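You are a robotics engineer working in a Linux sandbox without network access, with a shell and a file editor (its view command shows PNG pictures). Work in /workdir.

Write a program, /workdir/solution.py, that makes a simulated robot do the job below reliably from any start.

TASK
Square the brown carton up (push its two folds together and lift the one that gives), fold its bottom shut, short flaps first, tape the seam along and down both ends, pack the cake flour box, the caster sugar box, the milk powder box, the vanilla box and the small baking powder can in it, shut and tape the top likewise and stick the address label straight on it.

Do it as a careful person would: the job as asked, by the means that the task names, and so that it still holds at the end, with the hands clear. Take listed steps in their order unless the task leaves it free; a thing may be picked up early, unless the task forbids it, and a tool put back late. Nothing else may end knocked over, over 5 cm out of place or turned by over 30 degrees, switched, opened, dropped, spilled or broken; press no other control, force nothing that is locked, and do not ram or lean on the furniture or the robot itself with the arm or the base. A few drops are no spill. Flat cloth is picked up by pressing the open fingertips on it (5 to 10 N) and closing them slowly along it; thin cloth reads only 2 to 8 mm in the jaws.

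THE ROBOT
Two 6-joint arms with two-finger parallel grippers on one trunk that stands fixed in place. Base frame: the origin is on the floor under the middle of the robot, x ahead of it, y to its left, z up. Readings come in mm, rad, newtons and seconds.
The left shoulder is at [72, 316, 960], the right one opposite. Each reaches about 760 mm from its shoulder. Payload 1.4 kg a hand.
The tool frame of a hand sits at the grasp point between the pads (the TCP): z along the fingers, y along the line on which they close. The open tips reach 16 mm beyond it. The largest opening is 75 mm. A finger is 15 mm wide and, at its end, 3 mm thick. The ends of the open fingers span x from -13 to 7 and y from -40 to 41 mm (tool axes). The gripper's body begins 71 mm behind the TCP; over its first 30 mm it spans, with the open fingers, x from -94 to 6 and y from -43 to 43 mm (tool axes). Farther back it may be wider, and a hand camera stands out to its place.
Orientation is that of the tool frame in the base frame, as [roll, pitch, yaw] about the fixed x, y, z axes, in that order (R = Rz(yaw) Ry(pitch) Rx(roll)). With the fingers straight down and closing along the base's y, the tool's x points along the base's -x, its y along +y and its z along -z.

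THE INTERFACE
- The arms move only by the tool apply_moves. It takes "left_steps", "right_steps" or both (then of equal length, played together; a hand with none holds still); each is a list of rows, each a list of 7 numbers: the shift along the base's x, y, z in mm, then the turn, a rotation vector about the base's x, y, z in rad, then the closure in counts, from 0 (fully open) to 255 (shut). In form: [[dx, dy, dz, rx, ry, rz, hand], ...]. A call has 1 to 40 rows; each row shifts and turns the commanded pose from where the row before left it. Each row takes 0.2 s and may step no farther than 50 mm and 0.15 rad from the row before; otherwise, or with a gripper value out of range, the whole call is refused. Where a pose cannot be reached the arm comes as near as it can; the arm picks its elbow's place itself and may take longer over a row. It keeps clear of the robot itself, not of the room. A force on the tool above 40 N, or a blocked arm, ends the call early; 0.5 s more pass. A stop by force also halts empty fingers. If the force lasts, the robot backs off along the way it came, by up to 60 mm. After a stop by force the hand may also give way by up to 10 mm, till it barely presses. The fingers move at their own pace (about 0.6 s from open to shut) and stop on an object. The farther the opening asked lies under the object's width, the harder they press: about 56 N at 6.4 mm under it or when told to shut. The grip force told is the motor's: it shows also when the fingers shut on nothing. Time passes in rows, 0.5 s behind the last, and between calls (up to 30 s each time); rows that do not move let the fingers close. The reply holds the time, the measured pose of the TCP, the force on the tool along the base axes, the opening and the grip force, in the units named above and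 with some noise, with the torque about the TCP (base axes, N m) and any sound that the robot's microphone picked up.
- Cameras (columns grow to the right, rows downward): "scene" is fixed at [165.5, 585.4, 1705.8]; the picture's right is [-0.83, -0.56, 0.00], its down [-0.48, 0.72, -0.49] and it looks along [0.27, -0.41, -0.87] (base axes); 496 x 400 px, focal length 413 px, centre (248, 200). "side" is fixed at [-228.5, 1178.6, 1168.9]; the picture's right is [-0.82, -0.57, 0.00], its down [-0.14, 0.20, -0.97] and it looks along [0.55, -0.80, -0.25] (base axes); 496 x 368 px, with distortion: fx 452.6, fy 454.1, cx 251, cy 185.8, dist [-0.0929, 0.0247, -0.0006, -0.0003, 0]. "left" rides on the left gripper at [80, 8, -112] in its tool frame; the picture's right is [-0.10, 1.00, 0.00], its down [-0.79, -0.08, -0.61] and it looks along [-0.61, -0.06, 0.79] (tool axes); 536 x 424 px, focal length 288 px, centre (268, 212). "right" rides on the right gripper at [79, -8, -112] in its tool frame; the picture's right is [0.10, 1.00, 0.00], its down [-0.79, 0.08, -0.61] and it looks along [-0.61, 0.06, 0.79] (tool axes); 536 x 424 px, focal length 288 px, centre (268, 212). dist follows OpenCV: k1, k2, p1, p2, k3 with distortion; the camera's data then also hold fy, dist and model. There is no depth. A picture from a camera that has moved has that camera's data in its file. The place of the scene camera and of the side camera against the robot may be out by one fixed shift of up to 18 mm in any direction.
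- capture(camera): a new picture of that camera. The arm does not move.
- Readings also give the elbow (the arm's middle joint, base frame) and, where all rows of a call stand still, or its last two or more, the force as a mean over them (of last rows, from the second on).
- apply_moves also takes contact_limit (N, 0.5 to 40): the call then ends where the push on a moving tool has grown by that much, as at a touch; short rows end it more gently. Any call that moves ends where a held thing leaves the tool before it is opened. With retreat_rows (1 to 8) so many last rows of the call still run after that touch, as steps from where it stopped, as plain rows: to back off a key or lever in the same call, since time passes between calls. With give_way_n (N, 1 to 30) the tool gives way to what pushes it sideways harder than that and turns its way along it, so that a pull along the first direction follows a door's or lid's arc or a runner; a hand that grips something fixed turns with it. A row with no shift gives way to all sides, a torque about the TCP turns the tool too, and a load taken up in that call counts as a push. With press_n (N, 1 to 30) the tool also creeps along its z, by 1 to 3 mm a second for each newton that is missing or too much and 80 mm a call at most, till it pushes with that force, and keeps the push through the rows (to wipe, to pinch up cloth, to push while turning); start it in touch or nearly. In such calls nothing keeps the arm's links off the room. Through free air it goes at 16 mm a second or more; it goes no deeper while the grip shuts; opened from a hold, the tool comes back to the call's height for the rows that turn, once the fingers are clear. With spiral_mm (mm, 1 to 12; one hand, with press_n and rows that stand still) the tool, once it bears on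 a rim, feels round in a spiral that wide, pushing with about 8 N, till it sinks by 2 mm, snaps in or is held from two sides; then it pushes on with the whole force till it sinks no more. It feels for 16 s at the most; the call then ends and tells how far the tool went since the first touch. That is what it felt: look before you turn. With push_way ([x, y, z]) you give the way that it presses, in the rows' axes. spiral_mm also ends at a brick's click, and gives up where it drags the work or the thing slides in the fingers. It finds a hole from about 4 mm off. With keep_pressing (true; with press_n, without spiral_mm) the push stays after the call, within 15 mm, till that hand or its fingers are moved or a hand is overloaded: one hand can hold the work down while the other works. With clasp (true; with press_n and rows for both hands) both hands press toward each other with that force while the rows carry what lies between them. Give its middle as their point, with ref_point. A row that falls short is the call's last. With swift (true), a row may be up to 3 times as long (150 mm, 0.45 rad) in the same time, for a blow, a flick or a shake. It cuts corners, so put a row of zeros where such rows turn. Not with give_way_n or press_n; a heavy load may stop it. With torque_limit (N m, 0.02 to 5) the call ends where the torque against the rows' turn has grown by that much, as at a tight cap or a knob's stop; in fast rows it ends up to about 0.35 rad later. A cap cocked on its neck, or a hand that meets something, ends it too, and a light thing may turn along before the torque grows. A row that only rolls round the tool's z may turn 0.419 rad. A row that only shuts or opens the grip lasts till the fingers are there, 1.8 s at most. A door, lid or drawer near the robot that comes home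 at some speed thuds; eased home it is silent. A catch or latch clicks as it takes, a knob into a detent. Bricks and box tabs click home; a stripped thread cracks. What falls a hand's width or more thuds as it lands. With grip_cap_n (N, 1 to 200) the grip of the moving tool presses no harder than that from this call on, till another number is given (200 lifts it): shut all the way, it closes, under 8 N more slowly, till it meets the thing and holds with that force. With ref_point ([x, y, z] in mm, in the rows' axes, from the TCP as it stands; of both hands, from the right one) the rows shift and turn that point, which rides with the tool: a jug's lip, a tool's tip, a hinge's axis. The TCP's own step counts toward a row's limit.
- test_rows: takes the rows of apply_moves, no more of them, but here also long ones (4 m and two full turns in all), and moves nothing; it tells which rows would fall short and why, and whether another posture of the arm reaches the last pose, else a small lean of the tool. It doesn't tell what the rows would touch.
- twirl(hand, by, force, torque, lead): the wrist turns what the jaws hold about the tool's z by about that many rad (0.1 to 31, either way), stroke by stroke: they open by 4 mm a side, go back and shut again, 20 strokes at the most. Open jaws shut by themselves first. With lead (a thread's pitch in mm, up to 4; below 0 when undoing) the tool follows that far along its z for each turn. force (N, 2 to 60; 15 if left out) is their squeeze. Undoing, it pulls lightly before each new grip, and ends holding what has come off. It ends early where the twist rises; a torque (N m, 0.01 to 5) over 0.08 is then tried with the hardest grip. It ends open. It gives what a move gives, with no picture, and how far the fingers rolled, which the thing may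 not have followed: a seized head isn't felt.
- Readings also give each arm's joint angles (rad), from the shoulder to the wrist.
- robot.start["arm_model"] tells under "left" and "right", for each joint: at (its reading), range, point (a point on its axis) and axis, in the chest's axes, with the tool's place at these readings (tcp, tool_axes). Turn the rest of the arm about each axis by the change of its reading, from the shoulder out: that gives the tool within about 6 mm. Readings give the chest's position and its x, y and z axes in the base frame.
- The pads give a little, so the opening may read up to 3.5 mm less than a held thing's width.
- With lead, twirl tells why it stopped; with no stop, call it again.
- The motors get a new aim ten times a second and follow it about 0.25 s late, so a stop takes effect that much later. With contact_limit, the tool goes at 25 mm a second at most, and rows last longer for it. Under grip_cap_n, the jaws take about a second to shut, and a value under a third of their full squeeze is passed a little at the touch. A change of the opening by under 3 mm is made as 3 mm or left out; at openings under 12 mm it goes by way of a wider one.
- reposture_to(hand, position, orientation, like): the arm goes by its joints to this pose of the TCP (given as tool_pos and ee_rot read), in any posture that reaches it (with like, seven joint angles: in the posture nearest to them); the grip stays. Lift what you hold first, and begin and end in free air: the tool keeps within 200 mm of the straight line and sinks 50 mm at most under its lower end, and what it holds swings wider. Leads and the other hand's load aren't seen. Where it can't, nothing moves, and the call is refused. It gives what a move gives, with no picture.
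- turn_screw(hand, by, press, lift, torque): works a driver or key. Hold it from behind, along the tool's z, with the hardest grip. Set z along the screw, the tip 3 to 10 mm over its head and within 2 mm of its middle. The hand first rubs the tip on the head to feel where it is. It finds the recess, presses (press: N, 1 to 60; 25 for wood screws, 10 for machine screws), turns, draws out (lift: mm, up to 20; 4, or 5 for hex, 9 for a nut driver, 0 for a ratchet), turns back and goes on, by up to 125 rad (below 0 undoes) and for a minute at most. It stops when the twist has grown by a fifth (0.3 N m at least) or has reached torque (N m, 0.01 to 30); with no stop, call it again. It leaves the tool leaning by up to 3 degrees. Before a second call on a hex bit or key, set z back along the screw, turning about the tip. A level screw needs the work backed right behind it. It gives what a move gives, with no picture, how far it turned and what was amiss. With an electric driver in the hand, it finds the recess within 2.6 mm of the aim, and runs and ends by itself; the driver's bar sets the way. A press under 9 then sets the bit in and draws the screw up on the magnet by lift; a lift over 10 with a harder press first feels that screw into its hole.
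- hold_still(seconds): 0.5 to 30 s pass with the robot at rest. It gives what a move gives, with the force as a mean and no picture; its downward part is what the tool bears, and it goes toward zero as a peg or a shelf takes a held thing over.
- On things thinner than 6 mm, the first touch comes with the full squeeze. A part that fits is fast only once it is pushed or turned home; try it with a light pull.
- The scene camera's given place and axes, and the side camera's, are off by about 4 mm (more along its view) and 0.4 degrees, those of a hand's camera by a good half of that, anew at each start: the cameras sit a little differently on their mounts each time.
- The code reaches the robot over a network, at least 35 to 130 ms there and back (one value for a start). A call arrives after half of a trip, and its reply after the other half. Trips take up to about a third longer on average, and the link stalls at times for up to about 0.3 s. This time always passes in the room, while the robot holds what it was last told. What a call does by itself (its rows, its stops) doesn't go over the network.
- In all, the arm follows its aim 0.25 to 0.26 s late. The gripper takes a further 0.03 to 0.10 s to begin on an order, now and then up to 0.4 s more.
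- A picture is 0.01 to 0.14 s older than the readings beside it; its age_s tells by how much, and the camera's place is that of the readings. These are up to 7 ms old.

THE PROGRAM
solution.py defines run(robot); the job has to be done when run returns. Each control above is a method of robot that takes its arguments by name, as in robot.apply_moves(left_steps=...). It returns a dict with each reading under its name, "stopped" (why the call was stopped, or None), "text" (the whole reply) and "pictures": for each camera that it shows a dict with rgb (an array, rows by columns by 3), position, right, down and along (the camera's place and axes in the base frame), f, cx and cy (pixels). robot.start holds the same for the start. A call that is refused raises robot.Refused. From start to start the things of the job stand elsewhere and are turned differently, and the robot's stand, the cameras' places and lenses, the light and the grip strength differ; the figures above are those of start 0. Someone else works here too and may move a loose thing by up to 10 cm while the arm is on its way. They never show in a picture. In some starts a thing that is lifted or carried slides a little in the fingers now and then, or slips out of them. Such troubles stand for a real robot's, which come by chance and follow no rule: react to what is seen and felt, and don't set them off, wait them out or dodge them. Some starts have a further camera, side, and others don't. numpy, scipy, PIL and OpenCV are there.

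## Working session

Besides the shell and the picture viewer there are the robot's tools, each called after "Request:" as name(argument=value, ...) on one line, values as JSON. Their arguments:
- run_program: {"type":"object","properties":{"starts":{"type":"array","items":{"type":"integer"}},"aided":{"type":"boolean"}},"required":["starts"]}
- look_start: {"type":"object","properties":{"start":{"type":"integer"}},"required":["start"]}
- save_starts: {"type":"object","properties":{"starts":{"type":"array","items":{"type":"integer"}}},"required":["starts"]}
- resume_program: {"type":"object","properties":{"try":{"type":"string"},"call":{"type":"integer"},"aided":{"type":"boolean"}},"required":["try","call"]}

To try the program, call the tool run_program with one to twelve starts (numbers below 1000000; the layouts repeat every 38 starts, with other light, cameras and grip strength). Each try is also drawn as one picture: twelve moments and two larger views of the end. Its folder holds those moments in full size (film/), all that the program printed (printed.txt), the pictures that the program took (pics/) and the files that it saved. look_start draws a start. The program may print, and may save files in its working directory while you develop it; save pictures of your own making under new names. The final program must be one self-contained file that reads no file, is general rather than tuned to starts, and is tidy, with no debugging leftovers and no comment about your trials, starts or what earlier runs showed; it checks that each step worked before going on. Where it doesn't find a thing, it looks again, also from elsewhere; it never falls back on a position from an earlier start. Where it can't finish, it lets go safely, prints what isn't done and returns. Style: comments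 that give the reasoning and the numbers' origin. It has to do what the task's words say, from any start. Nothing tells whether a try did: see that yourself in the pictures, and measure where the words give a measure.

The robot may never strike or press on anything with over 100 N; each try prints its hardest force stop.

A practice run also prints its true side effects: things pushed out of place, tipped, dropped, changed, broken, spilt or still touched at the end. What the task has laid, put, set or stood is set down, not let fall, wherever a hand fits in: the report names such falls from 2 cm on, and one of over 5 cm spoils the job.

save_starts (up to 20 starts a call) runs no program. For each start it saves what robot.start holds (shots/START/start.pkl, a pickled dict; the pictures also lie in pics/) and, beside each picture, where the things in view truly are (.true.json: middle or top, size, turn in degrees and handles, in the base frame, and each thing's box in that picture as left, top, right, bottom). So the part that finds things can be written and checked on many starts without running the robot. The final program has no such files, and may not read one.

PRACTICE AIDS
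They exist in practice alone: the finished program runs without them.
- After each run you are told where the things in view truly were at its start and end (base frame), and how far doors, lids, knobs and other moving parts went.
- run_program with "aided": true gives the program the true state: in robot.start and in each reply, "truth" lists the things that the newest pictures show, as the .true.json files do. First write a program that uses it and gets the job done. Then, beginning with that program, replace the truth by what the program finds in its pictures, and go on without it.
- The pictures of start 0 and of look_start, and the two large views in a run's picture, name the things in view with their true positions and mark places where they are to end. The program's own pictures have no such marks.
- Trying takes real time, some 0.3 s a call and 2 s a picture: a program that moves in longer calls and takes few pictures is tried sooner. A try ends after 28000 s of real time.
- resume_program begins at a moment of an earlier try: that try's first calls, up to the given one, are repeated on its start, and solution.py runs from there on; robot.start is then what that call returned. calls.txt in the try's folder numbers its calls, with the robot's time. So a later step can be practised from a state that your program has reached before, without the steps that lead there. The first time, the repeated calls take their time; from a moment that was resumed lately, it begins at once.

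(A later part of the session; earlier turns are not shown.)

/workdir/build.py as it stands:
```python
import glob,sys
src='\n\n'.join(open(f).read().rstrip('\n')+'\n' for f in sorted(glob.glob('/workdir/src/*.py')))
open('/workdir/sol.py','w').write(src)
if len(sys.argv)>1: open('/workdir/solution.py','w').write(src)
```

```bash
cd /workdir && cat runs/088_start210/printed.txt; sed -n 670,720p runs/088_start210/calls.txt | cut -c1-200; ls runs/088_start210/ runs/088_start210/film; cat stub.sh; sed -n 1,200p dev.py | head -150
```

```text
While trying to tape the seam's other half: the tape gun is not where it was.
While trying to fold a long flap: the carton is not where it was.
While trying to fold a long flap: the carton is not where it was.
While trying to fold a long flap: the carton is not where it was.
While trying to tape the seam: the tape does not take on the end wall.
While trying to tape the seam: the tape does not take on the end wall.
While trying to tape the seam: the tape does not take on the end wall.
While trying to tape the seam: the tape does not take on the end wall.
While trying to tape the seam: the tape does not take on the end wall.
Stopped: could not tape the seam. Not done: taping the top, sticking the label on, putting the tape gun back.
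670 1375.5 s apply_moves
671 1378.7 s apply_moves
672 1381.9 s apply_moves
673 1387.5 s hold_still
674 1389.3 s apply_moves
675 1390.7 s apply_moves
676 1391.9 s apply_moves
677 1397.5 s apply_moves
678 1399.1 s apply_moves
679 1399.2 s capture
680 1399.2 s capture
681 1405.0 s apply_moves
682 1406.0 s apply_moves
683 1407.0 s apply_moves
684 1407.1 s capture
685 1409.0 s apply_moves
686 1413.2 s apply_moves
687 1423.9 s hold_still
688 1425.8 s apply_moves
689 1430.3 s apply_moves
690 1431.1 s apply_moves
691 1431.2 s capture
692 1431.3 s capture
693 1437.1 s apply_moves
694 1437.9 s apply_moves
695 1438.0 s capture
696 1442.3 s apply_moves
697 1443.3 s apply_moves
698 1444.3 s apply_moves
699 1444.4 s capture
700 1445.7 s apply_moves
701 1446.7 s apply_moves
702 1447.6 s apply_moves
703 1448.8 s apply_moves
704 1450.8 s apply_moves
705 1453.2 s apply_moves
706 1453.3 s capture
707 1457.7 s apply_moves
708 1458.7 s apply_moves
709 1459.6 s apply_moves
710 1459.7 s capture
711 1461.5 s apply_moves
712 1464.5 s apply_moves
713 1474.0 s apply_moves
714 1474.1 s capture
715 1474.9 s apply_moves
716 1475.9 s apply_moves
717 1476.9 s apply_moves
718 1479.1 s apply_moves
719 1480.7 s apply_moves
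720 1482.5 s apply_moves
runs/088_start210/:
calls.txt
film
film.png
pics
printed.txt
solution.py

runs/088_start210/film:
00_0s.png
01_73s.png
02_125s.png
03_200s.png
04_327s.png
05_456s.png
06_704s.png
07_980s.png
08_1211s.png
09_1424s.png
10_1761s.png
11_1991s.png
cd /workdir; python3 build.py
cat > solution.py <<E
import sys; sys.path.insert(0,'/workdir')
from dev import *
def run(robot): main(robot,$1)
E
python3 -c "import solution" && echo ok
# development harness: runs sol.STEPS with logging against the truth, checkpoints, saved views
import sys,pickle,os,glob,time,traceback
import numpy as np
np.set_printoptions(precision=1,suppress=True,linewidth=170)
import sol
from scipy.optimize import least_squares
cv2=sol.cv2; cv2.setNumThreads(1)
from sol import *
KNOWN=('clock','left_','right_','chest','left joints allow','right joints allow','stops so far')
OPT=dict(override=False,verbose=False,scene=False)
class Link:
    def __init__(s,robot,n=0): s.r=robot; s.start=robot.start; s.Refused=robot.Refused; s.n=n; s.truth={}; s.last={}; s.clock=robot.start.get('clock',0)
    def __getattr__(s,name):
        f=getattr(s.r,name)
        def call(**kw):
            try: r=f(**kw)
            except Exception as e: print('   ! refused',s.n,where(),str(e)[:200]); raise
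            s.n+=1; s.clock=r.get('clock',s.clock)
            if name=='capture': s.last={t['name']:t for t in r.get('truth') or []}; s.truth.update(s.last)
            else:
                s.truth={}
                x=[l for l in r['text'].split('\n') if not l.startswith(KNOWN)]
                if x: print('   !',s.n,where(),' | '.join(x)[:200],file=MOVES if all(l.startswith('heard: rip') or l=='heard: snap' for l in x) else sys.stdout)
            return r
        return call
SKIP={'call','send','play','follow','lead','lead_both','shift','grip','travel','settle','pictures','locate','locate_with','bring','approach','look','confirm','where','_follow','_locate','_look','_confirm','<lambda>','<listcomp>','<dictcomp>','_require','require','_choose','choose','go','_send'}
def where():
    f=sys._getframe(1)
    while f.f_back and f.f_code.co_name in SKIP: f=f.f_back
    return '%s:%d'%(f.f_code.co_name,f.f_lineno-f.f_code.co_firstlineno)
FR=[np.zeros(3),np.eye(3)]
def to_arm(p): return FR[1]@vec(*p)+FR[0]
TNAME={CAN:'small baking powder can',TAPE_GUN:'red tape gun',**{n:n for n in (FLOUR,SUGAR,MILK,VANILLA,ADDRESS)}}
def fit_frame(job,T):
    P=[(vec(*T[t]['centre']),job.things[n].p,n) for n,t in TNAME.items() if t in T and n in job.things]
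    if 'brown carton' in T: w=job.carton.wall(NEAR); P.append((vec(*T['brown carton']['centre']),w[0]+1.75*w[1],CARTON))
    r=lambda x:np.ravel([(rot(Z,x[2]+1e-9)@a-b)[:2]+x[:2] for a,b,_ in P])
    x=least_squares(r,np.zeros(3),loss='soft_l1').x; FR[:]=vec(*x[:2],0),rot(Z,x[2]+1e-9)
    print('frame',x,' '.join('%s(%.0f,%.0f)'%(p[2].split()[-2 if 'box' in p[2] else -1],*e) for p,e in zip(P,r(x).reshape(-1,2))))
def variants(c): return [c,c.ends_swapped(),c.faces_swapped(),c.faces_swapped().ends_swapped()]
WN={'front':NEAR,'back':FAR,'left':LEFT,'right':RIGHT}
def true_carton(T,guess):
    obs=[((UP if n.split()[3]=='bottom' else DOWN,WN[n.split()[2]]),to_arm(t['pivot']),FR[1]@vec(*t['axis']),t['now']) for n,t in T.items() if n.endswith('flap')]
    if len(obs)<2: return None
    w=[T['brown carton '+n]['now'] if n!='back wall' else 180-T['brown carton '+n]['now'] for n in ('left wall','right wall','back wall') if 'brown carton '+n in T]
    best=None
    for k,g in enumerate(variants(guess)):
        c=g.but(skew=w[0] if w else g.skew,flaps={**g.flaps,**{o[0]:o[3] for o in obs}})
        def res(x):
            d=c.changed(x); o=[]
            for (e,wl),p,a,_ in obs:
                cr,way,n=d.flap(wl,0,e); o+=[cr+1.75*n-p,60*(cross(n,way)-a)]
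            return np.r_[np.ravel(o),x[3:]*.005]
        s=least_squares(res,np.zeros(6)); cost=np.linalg.norm(s.x[3:])/57+np.abs(s.fun).max()/20
        if best is None or cost<best[0]:
            t=variants(c.changed(s.x))[k]; mark=variants(g.but(flaps={**dict.fromkeys(FLAPS,0),**{o[0]:1 for o in obs}}))[k]
            t.seen=[key for key in FLAPS if mark.flaps[key]]; t.has_skew=bool(w); t.res=np.abs(s.fun).max(); best=cost,t
    return best[1]
def true_thing(name,T,guess):
    if name==CARTON: return true_carton(T,guess)
    t=T.get(TNAME.get(name))
    if t:
        per=90 if name in(TAPE_GUN,ADDRESS) else 180; d=(t['yaw']+azimuth(FR[1][:,0])-azimuth(guess.R[:,0])+per/2)%per-per/2
        o=guess.at(to_arm(t['centre']),rot(Z,d+1e-9)@guess.R); o.tilt=t.get('tilt'); return o
def brief(c):
    if not isinstance(c,Carton): return '(%.0f,%.0f,%.0f) az%.0f'%(*c.p,azimuth(c.R[:,0]))
    return '(%.0f,%.0f,%.0f) az%.0f sk%.0f '%(*c.p,azimuth(c.along),c.skew)+','.join('%.0f'%c.flaps[UP,w] for w in WALLS)
def differ(c,t):
    e=(c.p-t.p); r=np.degrees(rotvec(c.R@t.R.T))
    if not isinstance(c,Carton): return 'd(%.0f,%.0f,%.0f) yaw%.1f tilt%s'%(*e,r[2],t.tilt),np.abs(e[:2]).max()>9 or abs(r[2])>6
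    f=[c.flaps[UP,w]-t.flaps[UP,w] if (UP,w) in t.seen else None for w in WALLS]
    low=[t.flaps[k] for k in t.seen if k[0]==DOWN and abs(t.flaps[k]-c.flaps[k])>5]
    return ('d(%.0f,%.0f,%.0f) r(%.0f,%.0f,%.1f) '%(*e,*r)+('sk%.0f '%(c.skew-t.skew) if t.has_skew else '')+','.join('?' if v is None else '%.0f'%v for v in f)+(' low%s'%low if low else ''),
            np.abs(e).max()>9 or abs(r[2])>4 or abs(c.skew-t.skew)>6 or max(abs(v or 0) for v in f)>9)
def bare(v):
    v=copy(v); v.__dict__={k:x for k,x in v.__dict__.items() if k not in('gradients','edge_maps')}; v.colour_maps={}; return v
VIEWS=[]
look0=Robot.look
def _look(s,hand):
    v=look0(s,hand); v.truth=s.link.last; v.n=s.link.n; v.tool=s.arm[hand].pose(); v.width=s.arm[hand].width; v.hold=s.hold; VIEWS.append(v)
    if sys._getframe(1).f_code.co_name in('measure_hold','pack','lay_label','take_label','test'): pickle.dump(dict(views=[bare(v)],things=dict(s.things),frame=list(FR),where=where(),packed=list(s.packed)),open('shot_%04d.pkl'%s.link.n,'wb'))
    return v
Robot.look=_look
def record(kind,job,**k):
    things={n:t for n,t in job.things.items()}
    pickle.dump(dict(views=[bare(v) for v in VIEWS],things=things,frame=list(FR),where=where(),**k),open('%s_%04d.pkl'%(kind,job.link.n),'wb'))
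merit0=sol.merit; MER=[]
def _merit(*a): m=merit0(*a); MER.append(m); return m
sol.merit=_merit
locate0=Job.locate
def _locate(s,name,*g,**k):
    VIEWS.clear(); MER.clear(); guess=g[0] if g else s.things[name]; t0=time.process_time()
    try: c=locate0(s,name,*g,**k); err=None
    except Trouble as e: c,err=guess,e
    t1=time.process_time()-t0
    if OPT['scene']: s.link.capture(camera='scene')
    t=true_thing(name,s.link.truth,c); d,bad=differ(c,t) if t else ('',False)
    print('#%d %s %s %s m%.2f/%dv %.0fs %s%s'%(s.link.n,where(),name.split()[-2 if 'box' in name else -1],brief(c),max(MER or [0]),len(VIEWS),t1,d,' BAD' if bad or err else ''))
    record('loc',s,name=name,guesses=g or (guess,),result=c,true=t)
    if OPT['override'] and t and (bad or err):
        s.note(name,t); return t
    if err: raise err
    return c
Job.locate=_locate
confirm0=Job.confirm
def _confirm(s,name,*hands):
    VIEWS.clear(); MER.clear(); c=s.things[name]; err=None
    try: confirm0(s,name,*hands)
    except Trouble as e: err=e
    t=true_thing(name,s.link.truth,c); d,bad=differ(c,t) if t else ('',False)
    if err or bad or OPT['verbose']: print('   c',s.link.n,where(),np.round(np.array(MER)*100),d,err or '')
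    record('con',s,name=name,true=t,merit=list(MER))
    if err and not(OPT['override'] and not bad): raise err
Job.confirm=_confirm
follow0=Robot.follow
def _follow(s,paths,*a,**k):
    try: follow0(s,paths,*a,**k)
    finally:
        o=''
        for h in paths:
            m=s.arm[h]; p,R=m.pose(); o+=' %s%s e%s r%s F%s w%.1f'%(h[0],np.int32(np.round(m.point(m.touch))),np.int32(np.round(m.point(m.touch)-m.aim[0]-m.aim[1]@m.touch)),np.int32(np.round(np.degrees(rotvec(R@m.aim[1].T)))),np.int32(np.round(m.force)),m.width)
        print(s.link.n,where(),o,file=MOVES)
Robot.follow=_follow
send0=Robot.send; LAG=[]
def _send(s,commands,**k):
    try: send0(s,commands,**k)
    finally:
        for h in commands:
            a=s.arm[h]; LAG.append(dict(n=s.link.n,where=where(),hand=h,rows=np.float32([joints_for(h,*c[:2])[0] for c in commands[h]]),q=a.q,way=a.way.copy(),bias=a.bias.copy(),load=a.load,push=a.push,touch=a.touch,force=a.force,aim=a.reading_for(a.aim),stopped=s.reading.get('stopped')))
Robot.send=_send
tape0=sol.tape_on
def _tape(views,points,across,normal):
    r=tape0(views,points,across,normal); print('   tape',''.join('#' if x else '.' for x in r),end='\n' if normal[2]<.5 or sys._getframe(1).f_code.co_name=='find_rolled' else '')
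    pickle.dump(dict(views=[bare(v) for v in views],args=(points,across,normal)),open('tape_%04d_%d.pkl'%(views[-1].n,normal[2]>.5),'wb')); return r
sol.tape_on=_tape
hold0=sol.measure_hold
def _hold(job):
    MER.clear(); hold0(job); p,R=job.hold; g=hold_of(GUN,gun_grasp(GUN)); d=p+R@ROLLER-g[0]-g[1]@ROLLER
    print('   hold',job.link.n,'m%.2f'%max(MER),d,file=MOVES if np.abs(d).max()<8 and max(MER)>.3 else sys.stdout)
sol.measure_hold=_hold
label0=sol.measure_label
def _label(job):
    VIEWS.clear(); MER.clear()
    try: r=label0(job); print('   label',job.link.n,'m%.2f/%dv'%(max(MER),len(VIEWS)),r[0]-job.hold[0],np.degrees(rotvec(r[1]@job.hold[1].T))); return r
    finally: record('lab',job)
sol.measure_label=_label
inside0=sol.look_inside
def _inside(job,name):
    VIEWS.clear(); MER.clear(); inside0(job,name); r=name in job.packed; t=job.link.last.get(TNAME[name]); c=job.carton
    print('   inside',job.link.n,name.split()[-2],r,'m%.2f/%dv'%(max(MER),len(VIEWS)),t and ((to_arm(t['centre'])-slot(c,name).p)@np.column_stack([c.along,c.away,Z]),t.get('tilt')))
```

```bash
cd /workdir && sed -n 150,220p dev.py; cat rep.py; cat rp.sh; tail -30 runs/rep_start210/log.txt; ls runs/rep_start210 | tail -30
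```

```text
    print('   inside',job.link.n,name.split()[-2],r,'m%.2f/%dv'%(max(MER),len(VIEWS)),t and ((to_arm(t['centre'])-slot(c,name).p)@np.column_stack([c.along,c.away,Z]),t.get('tilt')))
    record('ins',job,name=name,packed=list(job.packed)); return r
sol.look_inside=_inside
choose0=Job.choose
def _choose(s,work,thing=None):
    e,c=s.best_choice(work,thing or s.carton)
    if e<3: print('   low',where(),c,round(e))
    return choose0(s,work,thing)
Job.choose=_choose
def save_ck(job,k):
    job.grip({h:a.grip for h,a in job.arm.items()},wait=1)
    d={a:b for a,b in job.__dict__.items() if a not in('link','reading')}
    pickle.dump((job.link.n,d,list(FR)),open('ck_%d.pkl'%k,'wb')); print('== ck%d call %d t%.0f'%(k,job.link.n,job.link.clock))
def begin(robot,frm=None,**opt):
    global MOVES
    OPT.update(opt); sys.stdout=open('log.txt','w',buffering=1); MOVES=open('moves.txt','w',buffering=1)
    if frm is None: return Job(Link(robot)),0
    run_,k=frm; n,d,fr=pickle.load(open(glob.glob(f'/workdir/runs/{run_}*')[0]+f'/ck_{k}.pkl','rb')); FR[:]=fr
    L=Link(robot,n); L.start=pickle.load(open('/workdir/shots/0/start.pkl','rb')); job=Job(L); job.__dict__.update(d); job.reading=robot.start
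    for h,a in job.arm.items():
        old=a.read_pose[0]; a.read(robot.start); assert np.linalg.norm(old-a.read_pose[0])<8,'RESUME MISMATCH'
    return job,k
def main(robot,frm=None,upto=99,steps=None,**opt):
    job,k0=begin(robot,frm,**opt)
    for k,(name,step) in enumerate(STEPS):
        if k<k0 or k>=upto or (steps and k not in steps): continue
        t=time.process_time(); VIEWS.clear(); MER.clear()
        try: step(job)
        except Exception as e:
            print('FAILED',name,repr(e),[f'{f.name}:{f.lineno}' for f in traceback.extract_tb(sys.exc_info()[2])][1:]); job.link.capture(camera='scene'); break
        finally:
            pickle.dump(LAG,open('lag.pkl','wb'))
            if k==0:
                T={t['name']:t for t in robot.start.get('truth',[])}
                for v in VIEWS: T.update(v.truth)
                if T and CARTON in job.things: fit_frame(job,T)
                record('survey',job); print('edge',job.table_edge,'views',len(VIEWS),'carton',CARTON in job.things and brief(job.carton))
        print('-- %s cpu %.0fs'%(name,time.process_time()-t),end=' '); save_ck(job,k+1)
    return job
# replay of a self-contained run from its saved pictures: the arms go where aimed, pictures come as recorded
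import sys,os,glob,json,pickle,importlib.util,time
import numpy as np
np.set_printoptions(precision=1,suppress=True,linewidth=170)
import dev, sol
from dev import brief, bare, where, MER
from sol import *
dev.MOVES=open("/dev/null","w")
class End(Exception): pass
TRIAL=[]
stays0=sol.stays
def _stays(*a):
    # try the computed verdict in a child; if the recorded pictures then don't follow, take the other one
    v=stays0(*a)
    if TRIAL: os.write(TRIAL[0],b'k'); TRIAL.clear()
    r,w=os.pipe(); sys.stdout.flush()
    if os.fork()==0: os.close(r); TRIAL[:]=w,3; return v
    os.close(w)
    if os.read(r,1): os._exit(0)
    print('   (flipped verdict at %d to %s)'%(J.link.n,not v)); return not v
sol.stays=_stays
class Link:
    def __init__(s,run):
        s.dir=glob.glob(f'/workdir/runs/{run}*')[0]; n=s.dir.split('start')[-1]
        s.start=pickle.load(open(f'/workdir/shots/{n}/start.pkl','rb')); s.truth={}; s.last={}; s.n=0; s.clock=0
        s.files=sorted((int(os.path.basename(f).split('_')[0]),f) for f in glob.glob(s.dir+'/pics/*.png')); s.files=[f for f in s.files if f[0]]
        s.mount={}
        for h in SIDE:
            a=Arm(h,s.start); v=View(s.start['pictures'][h]); p,R=a.read_pose; s.mount[h]=R.T@(v.p-p),R.T@v.R
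    def hold_still(s,seconds): pass
    def peek(s,hand):
        if not s.files: raise End('no more pictures')
        n,f=s.files[0]
        if hand not in os.path.basename(f) and TRIAL: os._exit(3)
        if hand not in os.path.basename(f): raise End('diverged at %s, wanted %s'%(f,hand))
        d=json.load(open(f[:-3]+'json')); d['rgb']=cv2.imread(f)[...,::-1]; return d
    def capture(s,camera):
        d=s.peek(camera); s.n=s.files.pop(0)[0]; return dict(pictures={camera:d})
class Rep(Job):
    def send(s,rows,**k):
        for h in rows:
            a=s.arm[h]; a.grip=rows[h][-1][2]; a.command=rows[h][-1][:2]; a.q=a.reading_for(a.aim); a.read_pose=pose_at(h,a.q); a.width=75*(1-a.grip/255)
            if a.held is not None and len(a.held)>4 and a.grip==SHUT: a.width=40 if h==LEFT else 22*(TAPE_GUN not in s.things)
        s.heard='rip'
    def settle(s,*a,**k): pass
    def restate(s,a): a.astray=False
    def look(s,h):
        v=View(s.link.peek(h)); a=s.arm[h]; m=s.link.mount[h]; R=v.R@m[1].T; a.read_pose=v.p-R@m[0],R; a.q=joints_for(h,*a.read_pose)[0]
        e=np.linalg.norm(a.pose()[0]-a.aim[0])
        if e>25 and s.things: print('   (pose off %.0f at %d)'%(e,s.link.files[0][0]))
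        if TRIAL:
            if e>90: os._exit(3)
            TRIAL[1]-=1
            if TRIAL[1]<0: os.write(TRIAL[0],b'k'); TRIAL.clear()
        return Job.look(s,h)
PHYS=('fingers missed','not on the folds','slipped','did not give','did not go down','ran off','caught the feeder')
FORCE={}
def _require(good,t):
    f=sys._getframe(1).f_code.co_name
    if any(w in str(t) for w in PHYS):
        for (lo,hi),w in list(FORCE.items()):
            if w in t and lo<=J.link.n<=hi: del FORCE[lo,hi]; raise Trouble(t)
    elif not good: raise Trouble(t)
sol.require=_require; sol.has_gun=lambda a:True; sol.has_good=lambda j,n:not any(lo<=j.link.n<=hi and 'missed it' in w for (lo,hi),w in LOST.items())
LOST={}
def forced(name):
    f0=getattr(sol,name)
    def f(job,*a):
        r=f0(job,*a)
        for (lo,hi),w in list(FORCE.items()):
            if w==name and lo<=job.link.n<=hi: del FORCE[lo,hi]; raise Trouble('forced '+name)
        return r
    setattr(sol,name,f)
forced('tape_up_wall')
def replay(run,force={},upto=99):
    global J
    FORCE.update(force); LOST.update(force); out='/workdir/runs/rep_start'+run.split('start')[-1]; os.makedirs(out,exist_ok=True); os.chdir(out); dev.MOVES=open('moves.txt','w')
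    sys.stdout=open('log.txt','w',buffering=1); J=job=Rep(Link(run))
    try:
        for k,(name,step) in enumerate(STEPS[:upto]):
            dev.VIEWS.clear(); step(job); print('==',name,job.link.n)
            if k==0: dev.record('survey',job); print({n:brief(t) for n,t in job.things.items()})
    except (End,Trouble) as e: print('END',repr(e))
    else: print('END')
    if TRIAL: os.write(TRIAL[0],b'k')
def calibrated(run):
    """job after look_round, and a function giving any recorded view"""
    global J
    J=job=Rep(Link(run)); files=list(job.link.files); look_round(job)
    def view(n,width=0):
        job.link.files=[f for f in files if f[0]>=n]; h=LEFT if 'left' in os.path.basename(job.link.files[0][1]) else RIGHT
        o=job.arm[OTHER[h]]; o.aim=PARKED[OTHER[h]]; job.arm[h].width=width; th,job.things=job.things,{}
        v=job.look(h); job.things=th; v.tool=job.arm[h].pose(); return v
    return job,view
if __name__=='__main__': replay(sys.argv[1],*map(eval,sys.argv[2:]))
# replay and wait for the end: rp.sh run [force]
cd /workdir; export OPENBLAS_NUM_THREADS=1; python3 rep.py "$@" 2>&1 | cat
   (pose off 142 at 665)
   (flipped verdict at 653 to False)
   c 653 crease:17 [42. 43. 23.]  the carton is not where it was
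While trying to fold a long flap: the carton is not where it was.
#666 attempt:9 carton (423,102,790) az104 sk92 76,74,-7,-12 m0.59/4v 5s 
#689 crease:32 carton (424,105,792) az103 sk92 84,88,37,-11 m0.58/2v 2s 
   c 694 act:3 [30. 34.]  the carton is not where it was
While trying to fold a long flap: the carton is not where it was.
#707 attempt:9 carton (423,104,792) az103 sk92 84,88,37,-10 m0.59/4v 5s 
#718 act:7 carton (424,119,791) az107 sk92 84,89,37,-11 m0.58/2v 2s 
#734 crease:32 carton (419,122,791) az108 sk90 86,87,37,18 m0.52/2v 1s 
#747 flatten:16 carton (419,122,791) az108 sk90 85,86,37,48 m0.53/2v 1s 
== folding the top shut 747
#750 find_gun:7 gun (506,-249,779) az-58 m0.94/1v 0s 
#811 release_gun:4 gun (505,-248,779) az-59 m0.94/1v 0s 
#815 check_strip:2 carton (427,125,790) az106 sk91 86,86,38,25 m0.53/2v 1s 
   (pose off 265 at 818)
   tape .............   tape .....
   (pose off 261 at 822)
   tape .............   tape .....
   (pose off 274 at 828)
   tape .............   tape .....
While trying to tape the seam: the tape has not taken everywhere.
   (pose off 172 at 832)
   (pose off 228 at 837)
#837 look_again:4 carton (425,127,790) az106 sk91 84,85,35,26 m0.60/2v 3s 
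   (pose off 228 at 869)
   (pose off 137 at 879)
#879 find_gun:7 gun (505,-247,779) az-59 m0.69/2v 4s 
END End('diverged at /workdir/runs/088_start210/pics/882_left.png, wanted right')
loc_0718.pkl
loc_0734.pkl
loc_0747.pkl
loc_0750.pkl
loc_0811.pkl
loc_0815.pkl
loc_0837.pkl
loc_0879.pkl
log.txt
moves.txt
survey_0040.pkl
tape_0292_0.pkl
tape_0292_1.pkl
tape_0295_0.pkl
tape_0295_1.pkl
tape_0298_0.pkl
tape_0298_1.pkl
tape_0392_0.pkl
tape_0392_1.pkl
tape_0395_0.pkl
tape_0395_1.pkl
tape_0398_0.pkl
tape_0398_1.pkl
tape_0419_1.pkl
tape_0818_0.pkl
tape_0818_1.pkl
tape_0822_0.pkl
tape_0822_1.pkl
tape_0828_0.pkl
tape_0828_1.pkl
```

```bash
cd /workdir && grep -h -A1 -E "flatten:(1[0-9]|[0-9]) " runs/08[4-7]_*/moves.txt | head -80; grep -h -B1 -E "^#[0-9]+ flatten" runs/08[1-7]_*/log.txt | cut -c1-150 | head -90
```

```text
224 flatten:9  l[ 377  106 1007] e[-1 -1  0] r[-1  0  1] F[1 0 2] w0.0 r[ 339 -474  974] e[ 1 -2 -2] r[0 0 0] F[ 3 -1  1] w0.0
228 flatten:10  l[378 104 977] e[ 0 -2 -2] r[ 0  1 -1] F[0 0 2] w0.0
229 flatten:11  l[361 102 917] e[-5  0 -1] r[ 2  1 -1] F[ 0  1 16] w0.0
231 flatten:14  l[366  97 996] e[ 0 -5  3] r[ 0 -1 -1] F[ 1  0 -2] w0.0
232 flatten:15  l[ 273   89 1140] e[ 0 -1  0] r[ 0 -1 -2] F[ 1  1 -2] w0.0 r[ 304  -79 1086] e[ 0  1 -1] r[0 0 0] F[-2 -2 -4] w0.0
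237 find_gun:7  l[ 377  479 1026] e[0 1 1] r[0 0 1] F[ 0 -1  2] w0.0 r[ 335 -337 1000] e[ 3 -1 -1] r[0 0 1] F[ 4 -1  2] w0.0
--
659 flatten:9  l[378 175 937] e[ 0 -2  2] r[-1  0  2] F[ 0 -1  1] w0.0 r[ 343 -469  970] e[ 4  2 -6] r[0 0 0] F[ 3 -2  2] w0.0
663 flatten:10  l[376 178 906] e[-2  1 -2] r[ 1  0 -1] F[0 0 2] w0.0
664 flatten:11  l[370 179 853] e[5 7 8] r[ 4 -3  0] F[ 2 -1 13] w0.0
666 flatten:14  l[367 174 924] e[2 3 4] r[ 1 -1  0] F[ 0  1 -2] w0.0
667 flatten:15  l[ 273  142 1070] e[ 3 -2  4] r[ 0 -1 -2] F[ 1  1 -1] w0.0 r[ 318  -12 1015] e[1 5 1] r[0 0 0] F[-4 -4 -3] w0.0
672 find_gun:7  l[ 378  479 1029] e[1 1 3] r[0 0 1] F[-3 -3 -3] w0.0 r[ 330 -330  999] e[ 3  4 -2] r[0 0 1] F[3 0 2] w0.0
--
200 flatten:9  l[ 432   72 1003] e[-1 -1 -2] r[-2  0  1] F[0 0 2] w0.0 r[ 376 -478 1026] e[-1  0  0] r[0 0 0] F[ 4 -2  4] w0.0
204 flatten:10  l[431  74 973] e[-2  1 -4] r[ 1  1 -1] F[1 1 3] w0.0
205 flatten:11  l[415  68 918] e[-6  1  1] r[ 3  1 -1] F[-1 -2 19] w0.0
207 flatten:14  l[422  65 992] e[ 1 -1 -1] r[ 1 -1 -1] F[ 0  0 -2] w0.0
208 flatten:15  l[ 337   54 1137] e[ 2 -1 -1] r[ 0  0 -1] F[ 0  1 -2] w0.0 r[ 370  -71 1139] e[0 1 1] r[0 0 0] F[-3 -2 -5] w0.0
213 find_gun:7  l[ 377  478 1023] e[ 0  0 -2] r[0 0 1] F[3 2 1] w0.0 r[ 456 -402 1052] e[-2 -1 -2] r[0 1 0] F[2 0 2] w0.0
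--
761 flatten:9  l[479  -6 935] e[-1 -4  2] r[-1  0  0] F[-4  3  0] w0.0 r[ 377 -480 1028] e[ 0 -1  2] r[-1  0  0] F[0 0 2] w0.0
765 flatten:10  l[478   1 900] e[-3  4 -4] r[2 1 0] F[ 0 -1  3] w0.0
766 flatten:11  l[458  -5 841] e[-13   1  -3] r[ 4  1 -1] F[-4 -2 16] w0.0
768 flatten:14  l[469  -4 916] e[-1  2 -3] r[ 2 -1  0] F[ 0  1 -2] w0.0
769 flatten:15  l[ 380  -16 1066] e[ 0 -3  1] r[ 0 -1 -1] F[ 2  0 -2] w0.0 r[ 398 -134 1062] e[-1 -1 -3] r[0 1 0] F[ 0 -1 -2] w0.0
774 find_gun:7  l[ 375  477 1026] e[-2 -1  1] r[0 0 1] F[3 2 1] w0.0 r[ 459 -401 1055] e[ 0 -3  2] r[0 0 0] F[-3  2 -2] w0.0
--
204 flatten:9  l[ 451   95 1003] e[ 0  0 -2] r[-1  0  1] F[0 0 2] w0.0 r[ 338 -474  976] e[ 0 -2  0] r[-1  0  0] F[ 3 -1  2] w0.0
208 flatten:10  l[450  97 976] e[-1  1 -1] r[ 1  0 -1] F[1 0 1] w0.0
209 flatten:11  l[431  91 917] e[-7  3  0] r[ 3  2 -1] F[-1 -1 18] w0.0
211 flatten:14  l[439  86 994] e[ 1 -3  2] r[ 1 -1 -1] F[ 0  0 -2] w0.0
212 flatten:15  l[ 351   72 1137] e[ 1  1 -1] r[ 0 -1 -1] F[ 0  0 -2] w0.0 r[ 367  -78 1086] e[-1  1  1] r[1 0 0] F[-4 -3 -4] w0.0
217 find_gun:7  l[ 378  480 1023] e[ 1  1 -2] r[0 0 1] F[4 1 2] w0.0 r[ 451 -307  999] e[ 0 -1 -1] r[ 0  1 -1] F[5 0 2] w0.0
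--
639 flatten:9  l[465  78 932] e[ 0  2 -2] r[-1  0  2] F[-1 -1  2] w0.0 r[ 381 -480 1028] e[ 4 -2  3] r[0 0 0] F[ 4 -2  2] w0.0
643 flatten:10  l[464  77 903] e[-2  1 -3] r[ 1  1 -1] F[0 0 2] w0.0
644 flatten:11  l[445  70 843] e[-8  1 -1] r[ 3  2 -2] F[-1 -1 16] w0.0
646 flatten:14  l[455  67 921] e[ 2 -2  1] r[ 1 -1 -1] F[ 0  0 -2] w0.0
647 flatten:15  l[ 368   56 1066] e[2 3 1] r[ 0  0 -1] F[ 1  1 -3] w0.0 r[ 398  -65 1069] e[-1  2  4] r[0 0 0] F[-4 -3 -2] w0.0
652 find_gun:7  l[ 379  483 1025] e[ 2  4 -1] r[0 0 1] F[3 1 1] w0.0 r[ 484 -298 1055] e[2 0 2] r[ 0  0 -1] F[0 1 1] w0.0
--
212 flatten:9  l[ 451   98 1008] e[-2 -1  0] r[-1  0  1] F[-1  0  2] w0.0 r[ 337 -473  977] e[-1 -2  1] r[0 0 0] F[0 0 2] w0.0
216 flatten:10  l[451  99 976] e[-2  0 -3] r[1 1 0] F[0 0 2] w0.0
217 flatten:11  l[437  95 919] e[-7  1 -1] r[ 3  2 -1] F[-1 -1 19] w0.0
219 flatten:14  l[445  93 993] e[ 1 -1 -1] r[ 1 -1  0] F[ 1  0 -2] w0.0
220 flatten:15  l[ 353   74 1140] e[2 0 0] r[ 1 -1 -2] F[ 0  0 -3] w0.0 r[ 391  -46 1054] e[0 1 2] r[0 0 0] F[-4 -2 -4] w0.0
225 find_gun:7  l[ 377  477 1026] e[ 0 -1  1] r[0 0 0] F[4 2 2] w0.0 r[ 436 -338 1003] e[ 1 -2  1] r[0 0 0] F[ 4 -1  3] w0.0
--
677 flatten:9  l[430 127 932] e[-4 -1 -4] r[-2  0  1] F[ 0 -2  1] w0.0 r[ 376 -482 1027] e[-1 -4  2] r[-1  0  0] F[ 3 -2  2] w0.0
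681 flatten:10  l[432 133 905] e[-3  5 -3] r[ 1  1 -1] F[ 0 -1  2] w0.0
682 flatten:11  l[418 128 845] e[-4  3 -2] r[ 4  0 -1] F[-1 -1 18] w0.0
684 flatten:14  l[423 128 926] e[1 3 4] r[ 2 -1  0] F[ 1  0 -2] w0.0
685 flatten:15  l[ 320  100 1068] e[-1  1  1] r[ 0 -1 -2] F[ 1  2 -2] w0.0 r[ 365  -26 1068] e[-3 -1  1] r[0 1 0] F[-4 -2 -4] w0.0
690 find_gun:7  l[ 374  481 1024] e[-3  3 -2] r[1 0 0] F[-2 -2 -2] w0.0 r[ 464 -327 1056] e[-1  0  2] r[ 0  0 -1] F[3 0 1] w0.0
--
229 flatten:9  l[ 450   83 1005] e[ 0 -1 -1] r[-2  0  1] F[-1 -1  3] w0.0 r[ 339 -469  977] e[1 2 1] r[0 1 0] F[ 4 -2  2] w0.0
233 flatten:10  l[447  84 974] e[-2  0 -5] r[ 1  1 -1] F[ 0 -1  2] w0.0
234 flatten:11  l[431  77 918] e[-6  0  0] r[ 3  2 -1] F[-2 -1 19] w0.0
236 flatten:14  l[437  74 993] e[ 0 -3 -1] r[ 1  0 -1] F[ 0  1 -1] w0.0
237 flatten:15  l[ 349   62 1139] e[0 1 0] r[ 0  0 -1] F[ 0  1 -3] w0.0 r[ 364  -88 1087] e[0 2 1] r[0 0 0] F[-4 -2 -4] w0.0
242 find_gun:7  l[ 380  480 1024] e[ 3  2 -2] r[0 0 1] F[4 2 2] w0.0 r[ 443 -310 1000] e[ 0  1 -1] r[0 1 0] F[4 0 3] w0.0
--
637 flatten:9  l[422 105 931] e[ 2 -3 -2] r[-1  0  2] F[-1 -1  2] w0.0 r[ 379 -478 1029] e[2 0 4] r[0 0 0] F[ 3 -2  2] w0.0
641 flatten:10  l[418 109 904] e[-2  1 -1] r[ 1  0 -1] F[0 0 1] w0.0
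642 flatten:11  l[407 109 842] e[-4  4 -3] r[3 0 0] F[ 0  0 10] w0.0
644 flatten:14  l[412 104 924] e[ 2 -1  4] r[ 1 -1  0] F[ 0  0 -2] w0.0
645 flatten:15  l[ 319   84 1066] e[ 5 -2  1] r[ 0 -1 -2] F[ 0  0 -3] w0.0 r[ 359  -41 1069] e[1 3 4] r[0 0 0] F[-4 -3 -3] w0.0
650 find_gun:7  l[ 380  479 1024] e[ 3  1 -2] r[0 0 1] F[-2 -2 -3] w0.0 r[ 475 -295 1057] e[2 2 3] r[0 0 0] F[-4  0 -2] w0.0
--
214 flatten:9  l[ 382   74 1005] e[ 0 -2  0] r[-1  0  1] F[-1  0  2] w0.0 r[ 337 -472  974] e[-1 -1 -2] r[0 0 0] F[-1  1  1] w0.0
218 flatten:10  l[381  78 973] e[-1  1 -4] r[1 0 0] F[0 0 2] w0.0
219 flatten:11  l[370  76 916] e[-4  2 -2] r[ 2  0 -1] F[-2  0 15] w0.0
221 flatten:14  l[371  73 994] e[-2 -1  2] r[ 0 -1 -1] F[-1  0 -2] w0.0
222 flatten:15  l[ 281   64 1140] e[ 2 -2  2] r[ 0 -1 -2] F[ 1  0 -2] w0.0 r[ 301 -103 1088] e[-1  2  2] r[1 0 0] F[ 0 -1 -2] w0.0
227 find_gun:7  l[ 377  479 1025] e[0 1 0] r[0 0 0] F[0 0 2] w0.0 r[ 323 -366 1000] e[-1  0  0] r[0 0 0] F[4 0 2] w0.0
--
648 flatten:9  l[379  98 931] e[-2 -1 -2] r[-2  0  1] F[0 0 2] w0.0 r[ 377 -480 1029] e[ 0 -2  4] r[-1  0  0] F[-3  3 -2] w0.0
652 flatten:10  l[381 101 904] e[ 0  2 -1] r[ 1  0 -1] F[0 0 2] w0.0
653 flatten:11  l[368 102 843] e[0 6 0] r[ 4 -1 -1] F[ 1  0 11] w0.0
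#197 crease:31 carton (445,35,863) az118 sk89 87,87,41,29 m0.52/2v 2s d(2,0,-3) r(-0,1,0.3) sk0 -1,-1,0,-0
#209 flatten:15 carton (452,36,864) az118 sk88 90,87,47,47 m0.52/2v 2s d(2,0,-3) r(-1,1,-0.1) sk-0 2,-1,-0,0
--
#166 crease:31 carton (475,6,865) az112 sk89 86,89,39,29 m0.56/2v 2s d(3,0,-2) r(-0,0,0.1) sk0 -2,-0,-1,-0
#178 flatten:15 carton (481,6,864) az112 sk87 89,88,43,47 m0.55/2v 2s d(2,-1,-2) r(-0,1,0.2) sk-0 1,-1,-4,0
--
#170 crease:31 carton (422,48,863) az116 sk88 88,88,42,28 m0.51/2v 2s d(5,-1,-3) r(-1,1,0.3) sk1 -0,-2,1,-1
#182 flatten:15 carton (424,50,864) az116 sk87 86,89,42,48 m0.52/2v 2s d(3,0,-2) r(-0,1,0.3) sk-0 -3,-1,-5,1
--
#182 crease:31 carton (459,42,864) az120 sk88 89,86,42,28 m0.54/2v 2s d(3,-1,-2) r(0,1,0.7) sk0 1,-1,1,-0
#194 flatten:15 carton (464,43,864) az120 sk88 89,87,46,48 m0.56/2v 1s d(2,-1,-2) r(0,2,0.5) sk-0 0,-2,-1,0
--
#726 crease:31 carton (459,41,790) az112 sk90 87,85,43,28 m0.51/2v 1s d(3,1,-2) r(-0,1,0.1) sk0 1,-1,1,-0
#738 flatten:15 carton (457,42,791) az112 sk90 87,86,39,47 m0.55/2v 1s d(1,1,-2) r(-0,1,-0.1) sk-0 1,-0,-7,1
--
#185 crease:31 carton (441,90,863) az119 sk88 87,89,35,28 m0.54/2v 2s d(2,1,-3) r(-0,1,0.1) sk-0 -0,-1,-1,-1
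#197 flatten:15 carton (449,91,863) az119 sk88 89,90,45,52 m0.52/2v 2s d(2,-1,-3) r(0,1,0.4) sk0 -0,-0,-3,3
--
#223 crease:31 carton (386,51,865) az112 sk88 87,89,40,28 m0.55/2v 2s d(3,2,-2) r(-0,1,-0.1) sk-0 -0,-0,1,-1
#235 flatten:15 carton (391,53,865) az112 sk87 89,89,41,52 m0.54/2v 1s d(2,3,-1) r(0,1,0.3) sk-1 0,-0,-6,5
--
#658 crease:31 carton (386,121,791) az113 sk90 86,86,37,24 m0.57/2v 1s d(2,0,-1) r(0,1,0.1) sk-0 2,0,3,-0
#670 flatten:15 carton (409,132,792) az108 sk90 87,87,42,43 m0.56/2v 1s d(1,1,-1) r(0,1,0.3) sk-0 0,1,1,1
--
#199 crease:31 carton (447,18,863) az119 sk88 88,87,41,29 m0.56/2v 2s d(1,-0,-3) r(-0,1,0.4) sk-0 1,-1,1,-1
#211 flatten:15 carton (457,18,864) az118 sk87 90,88,46,47 m0.57/2v 1s d(1,-3,-3) r(-0,2,0.6) sk-0 1,-1,0,0
--
#760 crease:31 carton (490,-57,791) az111 sk90 87,86,39,29 m0.54/2v 1s d(-0,-1,-2) r(0,1,0.4) sk-1 2,0,2,-0
#772 flatten:15 carton (501,-52,791) az110 sk90 86,88,46,48 m0.53/2v 1s d(-0,-2,-2) r(0,1,0.6) sk-1 -1,0,-2,0
--
#203 crease:31 carton (465,40,863) az119 sk88 89,87,42,28 m0.47/2v 2s d(3,2,-3) r(-1,1,0.3) sk0 0,-1,1,-1
#215 flatten:15 carton (471,39,865) az120 sk88 91,88,47,48 m0.48/2v 2s d(2,-1,-2) r(-0,1,0.6) sk0 2,-1,1,1
--
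#638 crease:31 carton (480,21,790) az119 sk90 86,87,39,26 m0.50/2v 2s d(2,0,-2) r(-0,1,0.6) sk-1 2,0,2,0
#650 flatten:15 carton (482,25,790) az117 sk90 88,87,44,48 m0.49/2v 2s d(1,2,-2) r(0,1,0.5) sk-1 0,0,-3,1
--
#211 crease:31 carton (466,44,865) az114 sk88 89,87,38,28 m0.58/2v 2s d(4,1,-1) r(-1,1,0.1) sk0 1,-1,-3,-1
#223 flatten:15 carton (474,45,866) az113 sk88 90,88,39,47 m0.57/2v 1s d(4,0,-1) r(-1,1,-0.2) sk1 1,-2,-8,0
--
#676 crease:31 carton (437,72,792) az105 sk90 87,86,38,26 m0.58/2v 1s d(4,1,0) r(-0,1,0.2) sk0 1,1,2,-0
#688 flatten:15 carton (454,79,792) az101 sk90 86,87,42,47 m0.57/2v 1s d(4,-0,-0) r(-0,1,0.1) sk-0 -0,1,-4,1
--
#228 crease:31 carton (463,28,864) az118 sk88 89,88,42,28 m0.59/2v 2s d(3,2,-2) r(-0,1,0.2) sk0 1,-1,1,-1
#240 flatten:15 carton (468,30,864) az118 sk88 89,89,45,47 m0.60/2v 1s d(3,2,-3) r(-0,1,0.1) sk0 1,-0,-2,0
--
#636 crease:31 carton (427,53,791) az108 sk91 85,86,37,28 m0.60/2v 2s d(3,1,-2) r(0,1,0.3) sk0 1,0,3,-0
#648 flatten:15 carton (443,60,790) az104 sk90 88,86,39,51 m0.60/2v 1s d(2,2,-3) r(-0,1,0.1) sk-0 1,-1,-9,3
--
#213 crease:31 carton (389,21,864) az106 sk87 87,90,38,29 m0.56/2v 2s d(1,2,-3) r(-0,1,0.0) sk-0 -1,0,3,-0
#225 flatten:15 carton (392,22,863) az106 sk87 88,89,47,50 m0.55/2v 1s d(-0,3,-4) r(0,1,-0.3) sk-1 -1,-0,-1,2
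--
#647 crease:31 carton (377,42,789) az100 sk89 85,85,38,26 m0.56/2v 1s d(1,2,-3) r(1,1,0.2) sk-1 -0,-0,1,-1
#659 flatten:15 carton (397,46,789) az97 sk90 86,86,46,47 m0.57/2v 1s d(1,1,-4) r(0,1,0.2) sk-0 -1,-0,-0,0
--
#247 crease:31 carton (433,62,864) az127 sk87 89,91,43,29 m0.58/2v 2s d(1,2,-2) r(-0,1,-0.2) sk-1 1,1,2,0
#259 flatten:15 carton (439,62,863) az127 sk87 89,89,46,47 m0.59/2v 1s d(2,1,-4) r(-0,2,-0.0) sk-1 -0,-1,-1,-0
--
#664 crease:31 carton (440,58,789) az119 sk90 88,86,38,23 m0.55/2v 2s d(1,1,-3) r(1,1,0.6) sk-0 3,1,3,0
#676 flatten:15 carton (454,68,789) az116 sk90 86,88,40,48 m0.56/2v 1s d(1,3,-3) r(0,1,-0.0) sk-0 -1,1,-7,1
--
#195 crease:31 carton (433,38,863) az120 sk87 88,88,41,28 m0.51/2v 2s d(1,-0,-3) r(-0,2,0.4) sk-0 -0,-2,0,-1
#207 flatten:15 carton (439,42,863) az120 sk87 90,88,45,47 m0.55/2v 2s d(0,0,-3) r(-0,2,0.3) sk-0 1,-1,-2,0
--
#665 crease:31 carton (475,-20,791) az111 sk90 87,86,39,29 m0.53/2v 2s d(1,-1,-2) r(1,1,1.1) sk-0 2,-0,2,-0
#677 flatten:15 carton (475,-18,792) az110 sk92 89,86,47,48 m0.48/2v 1s d(-1,-0,-1) r(1,1,0.6) sk1 2,-1,0,1
```

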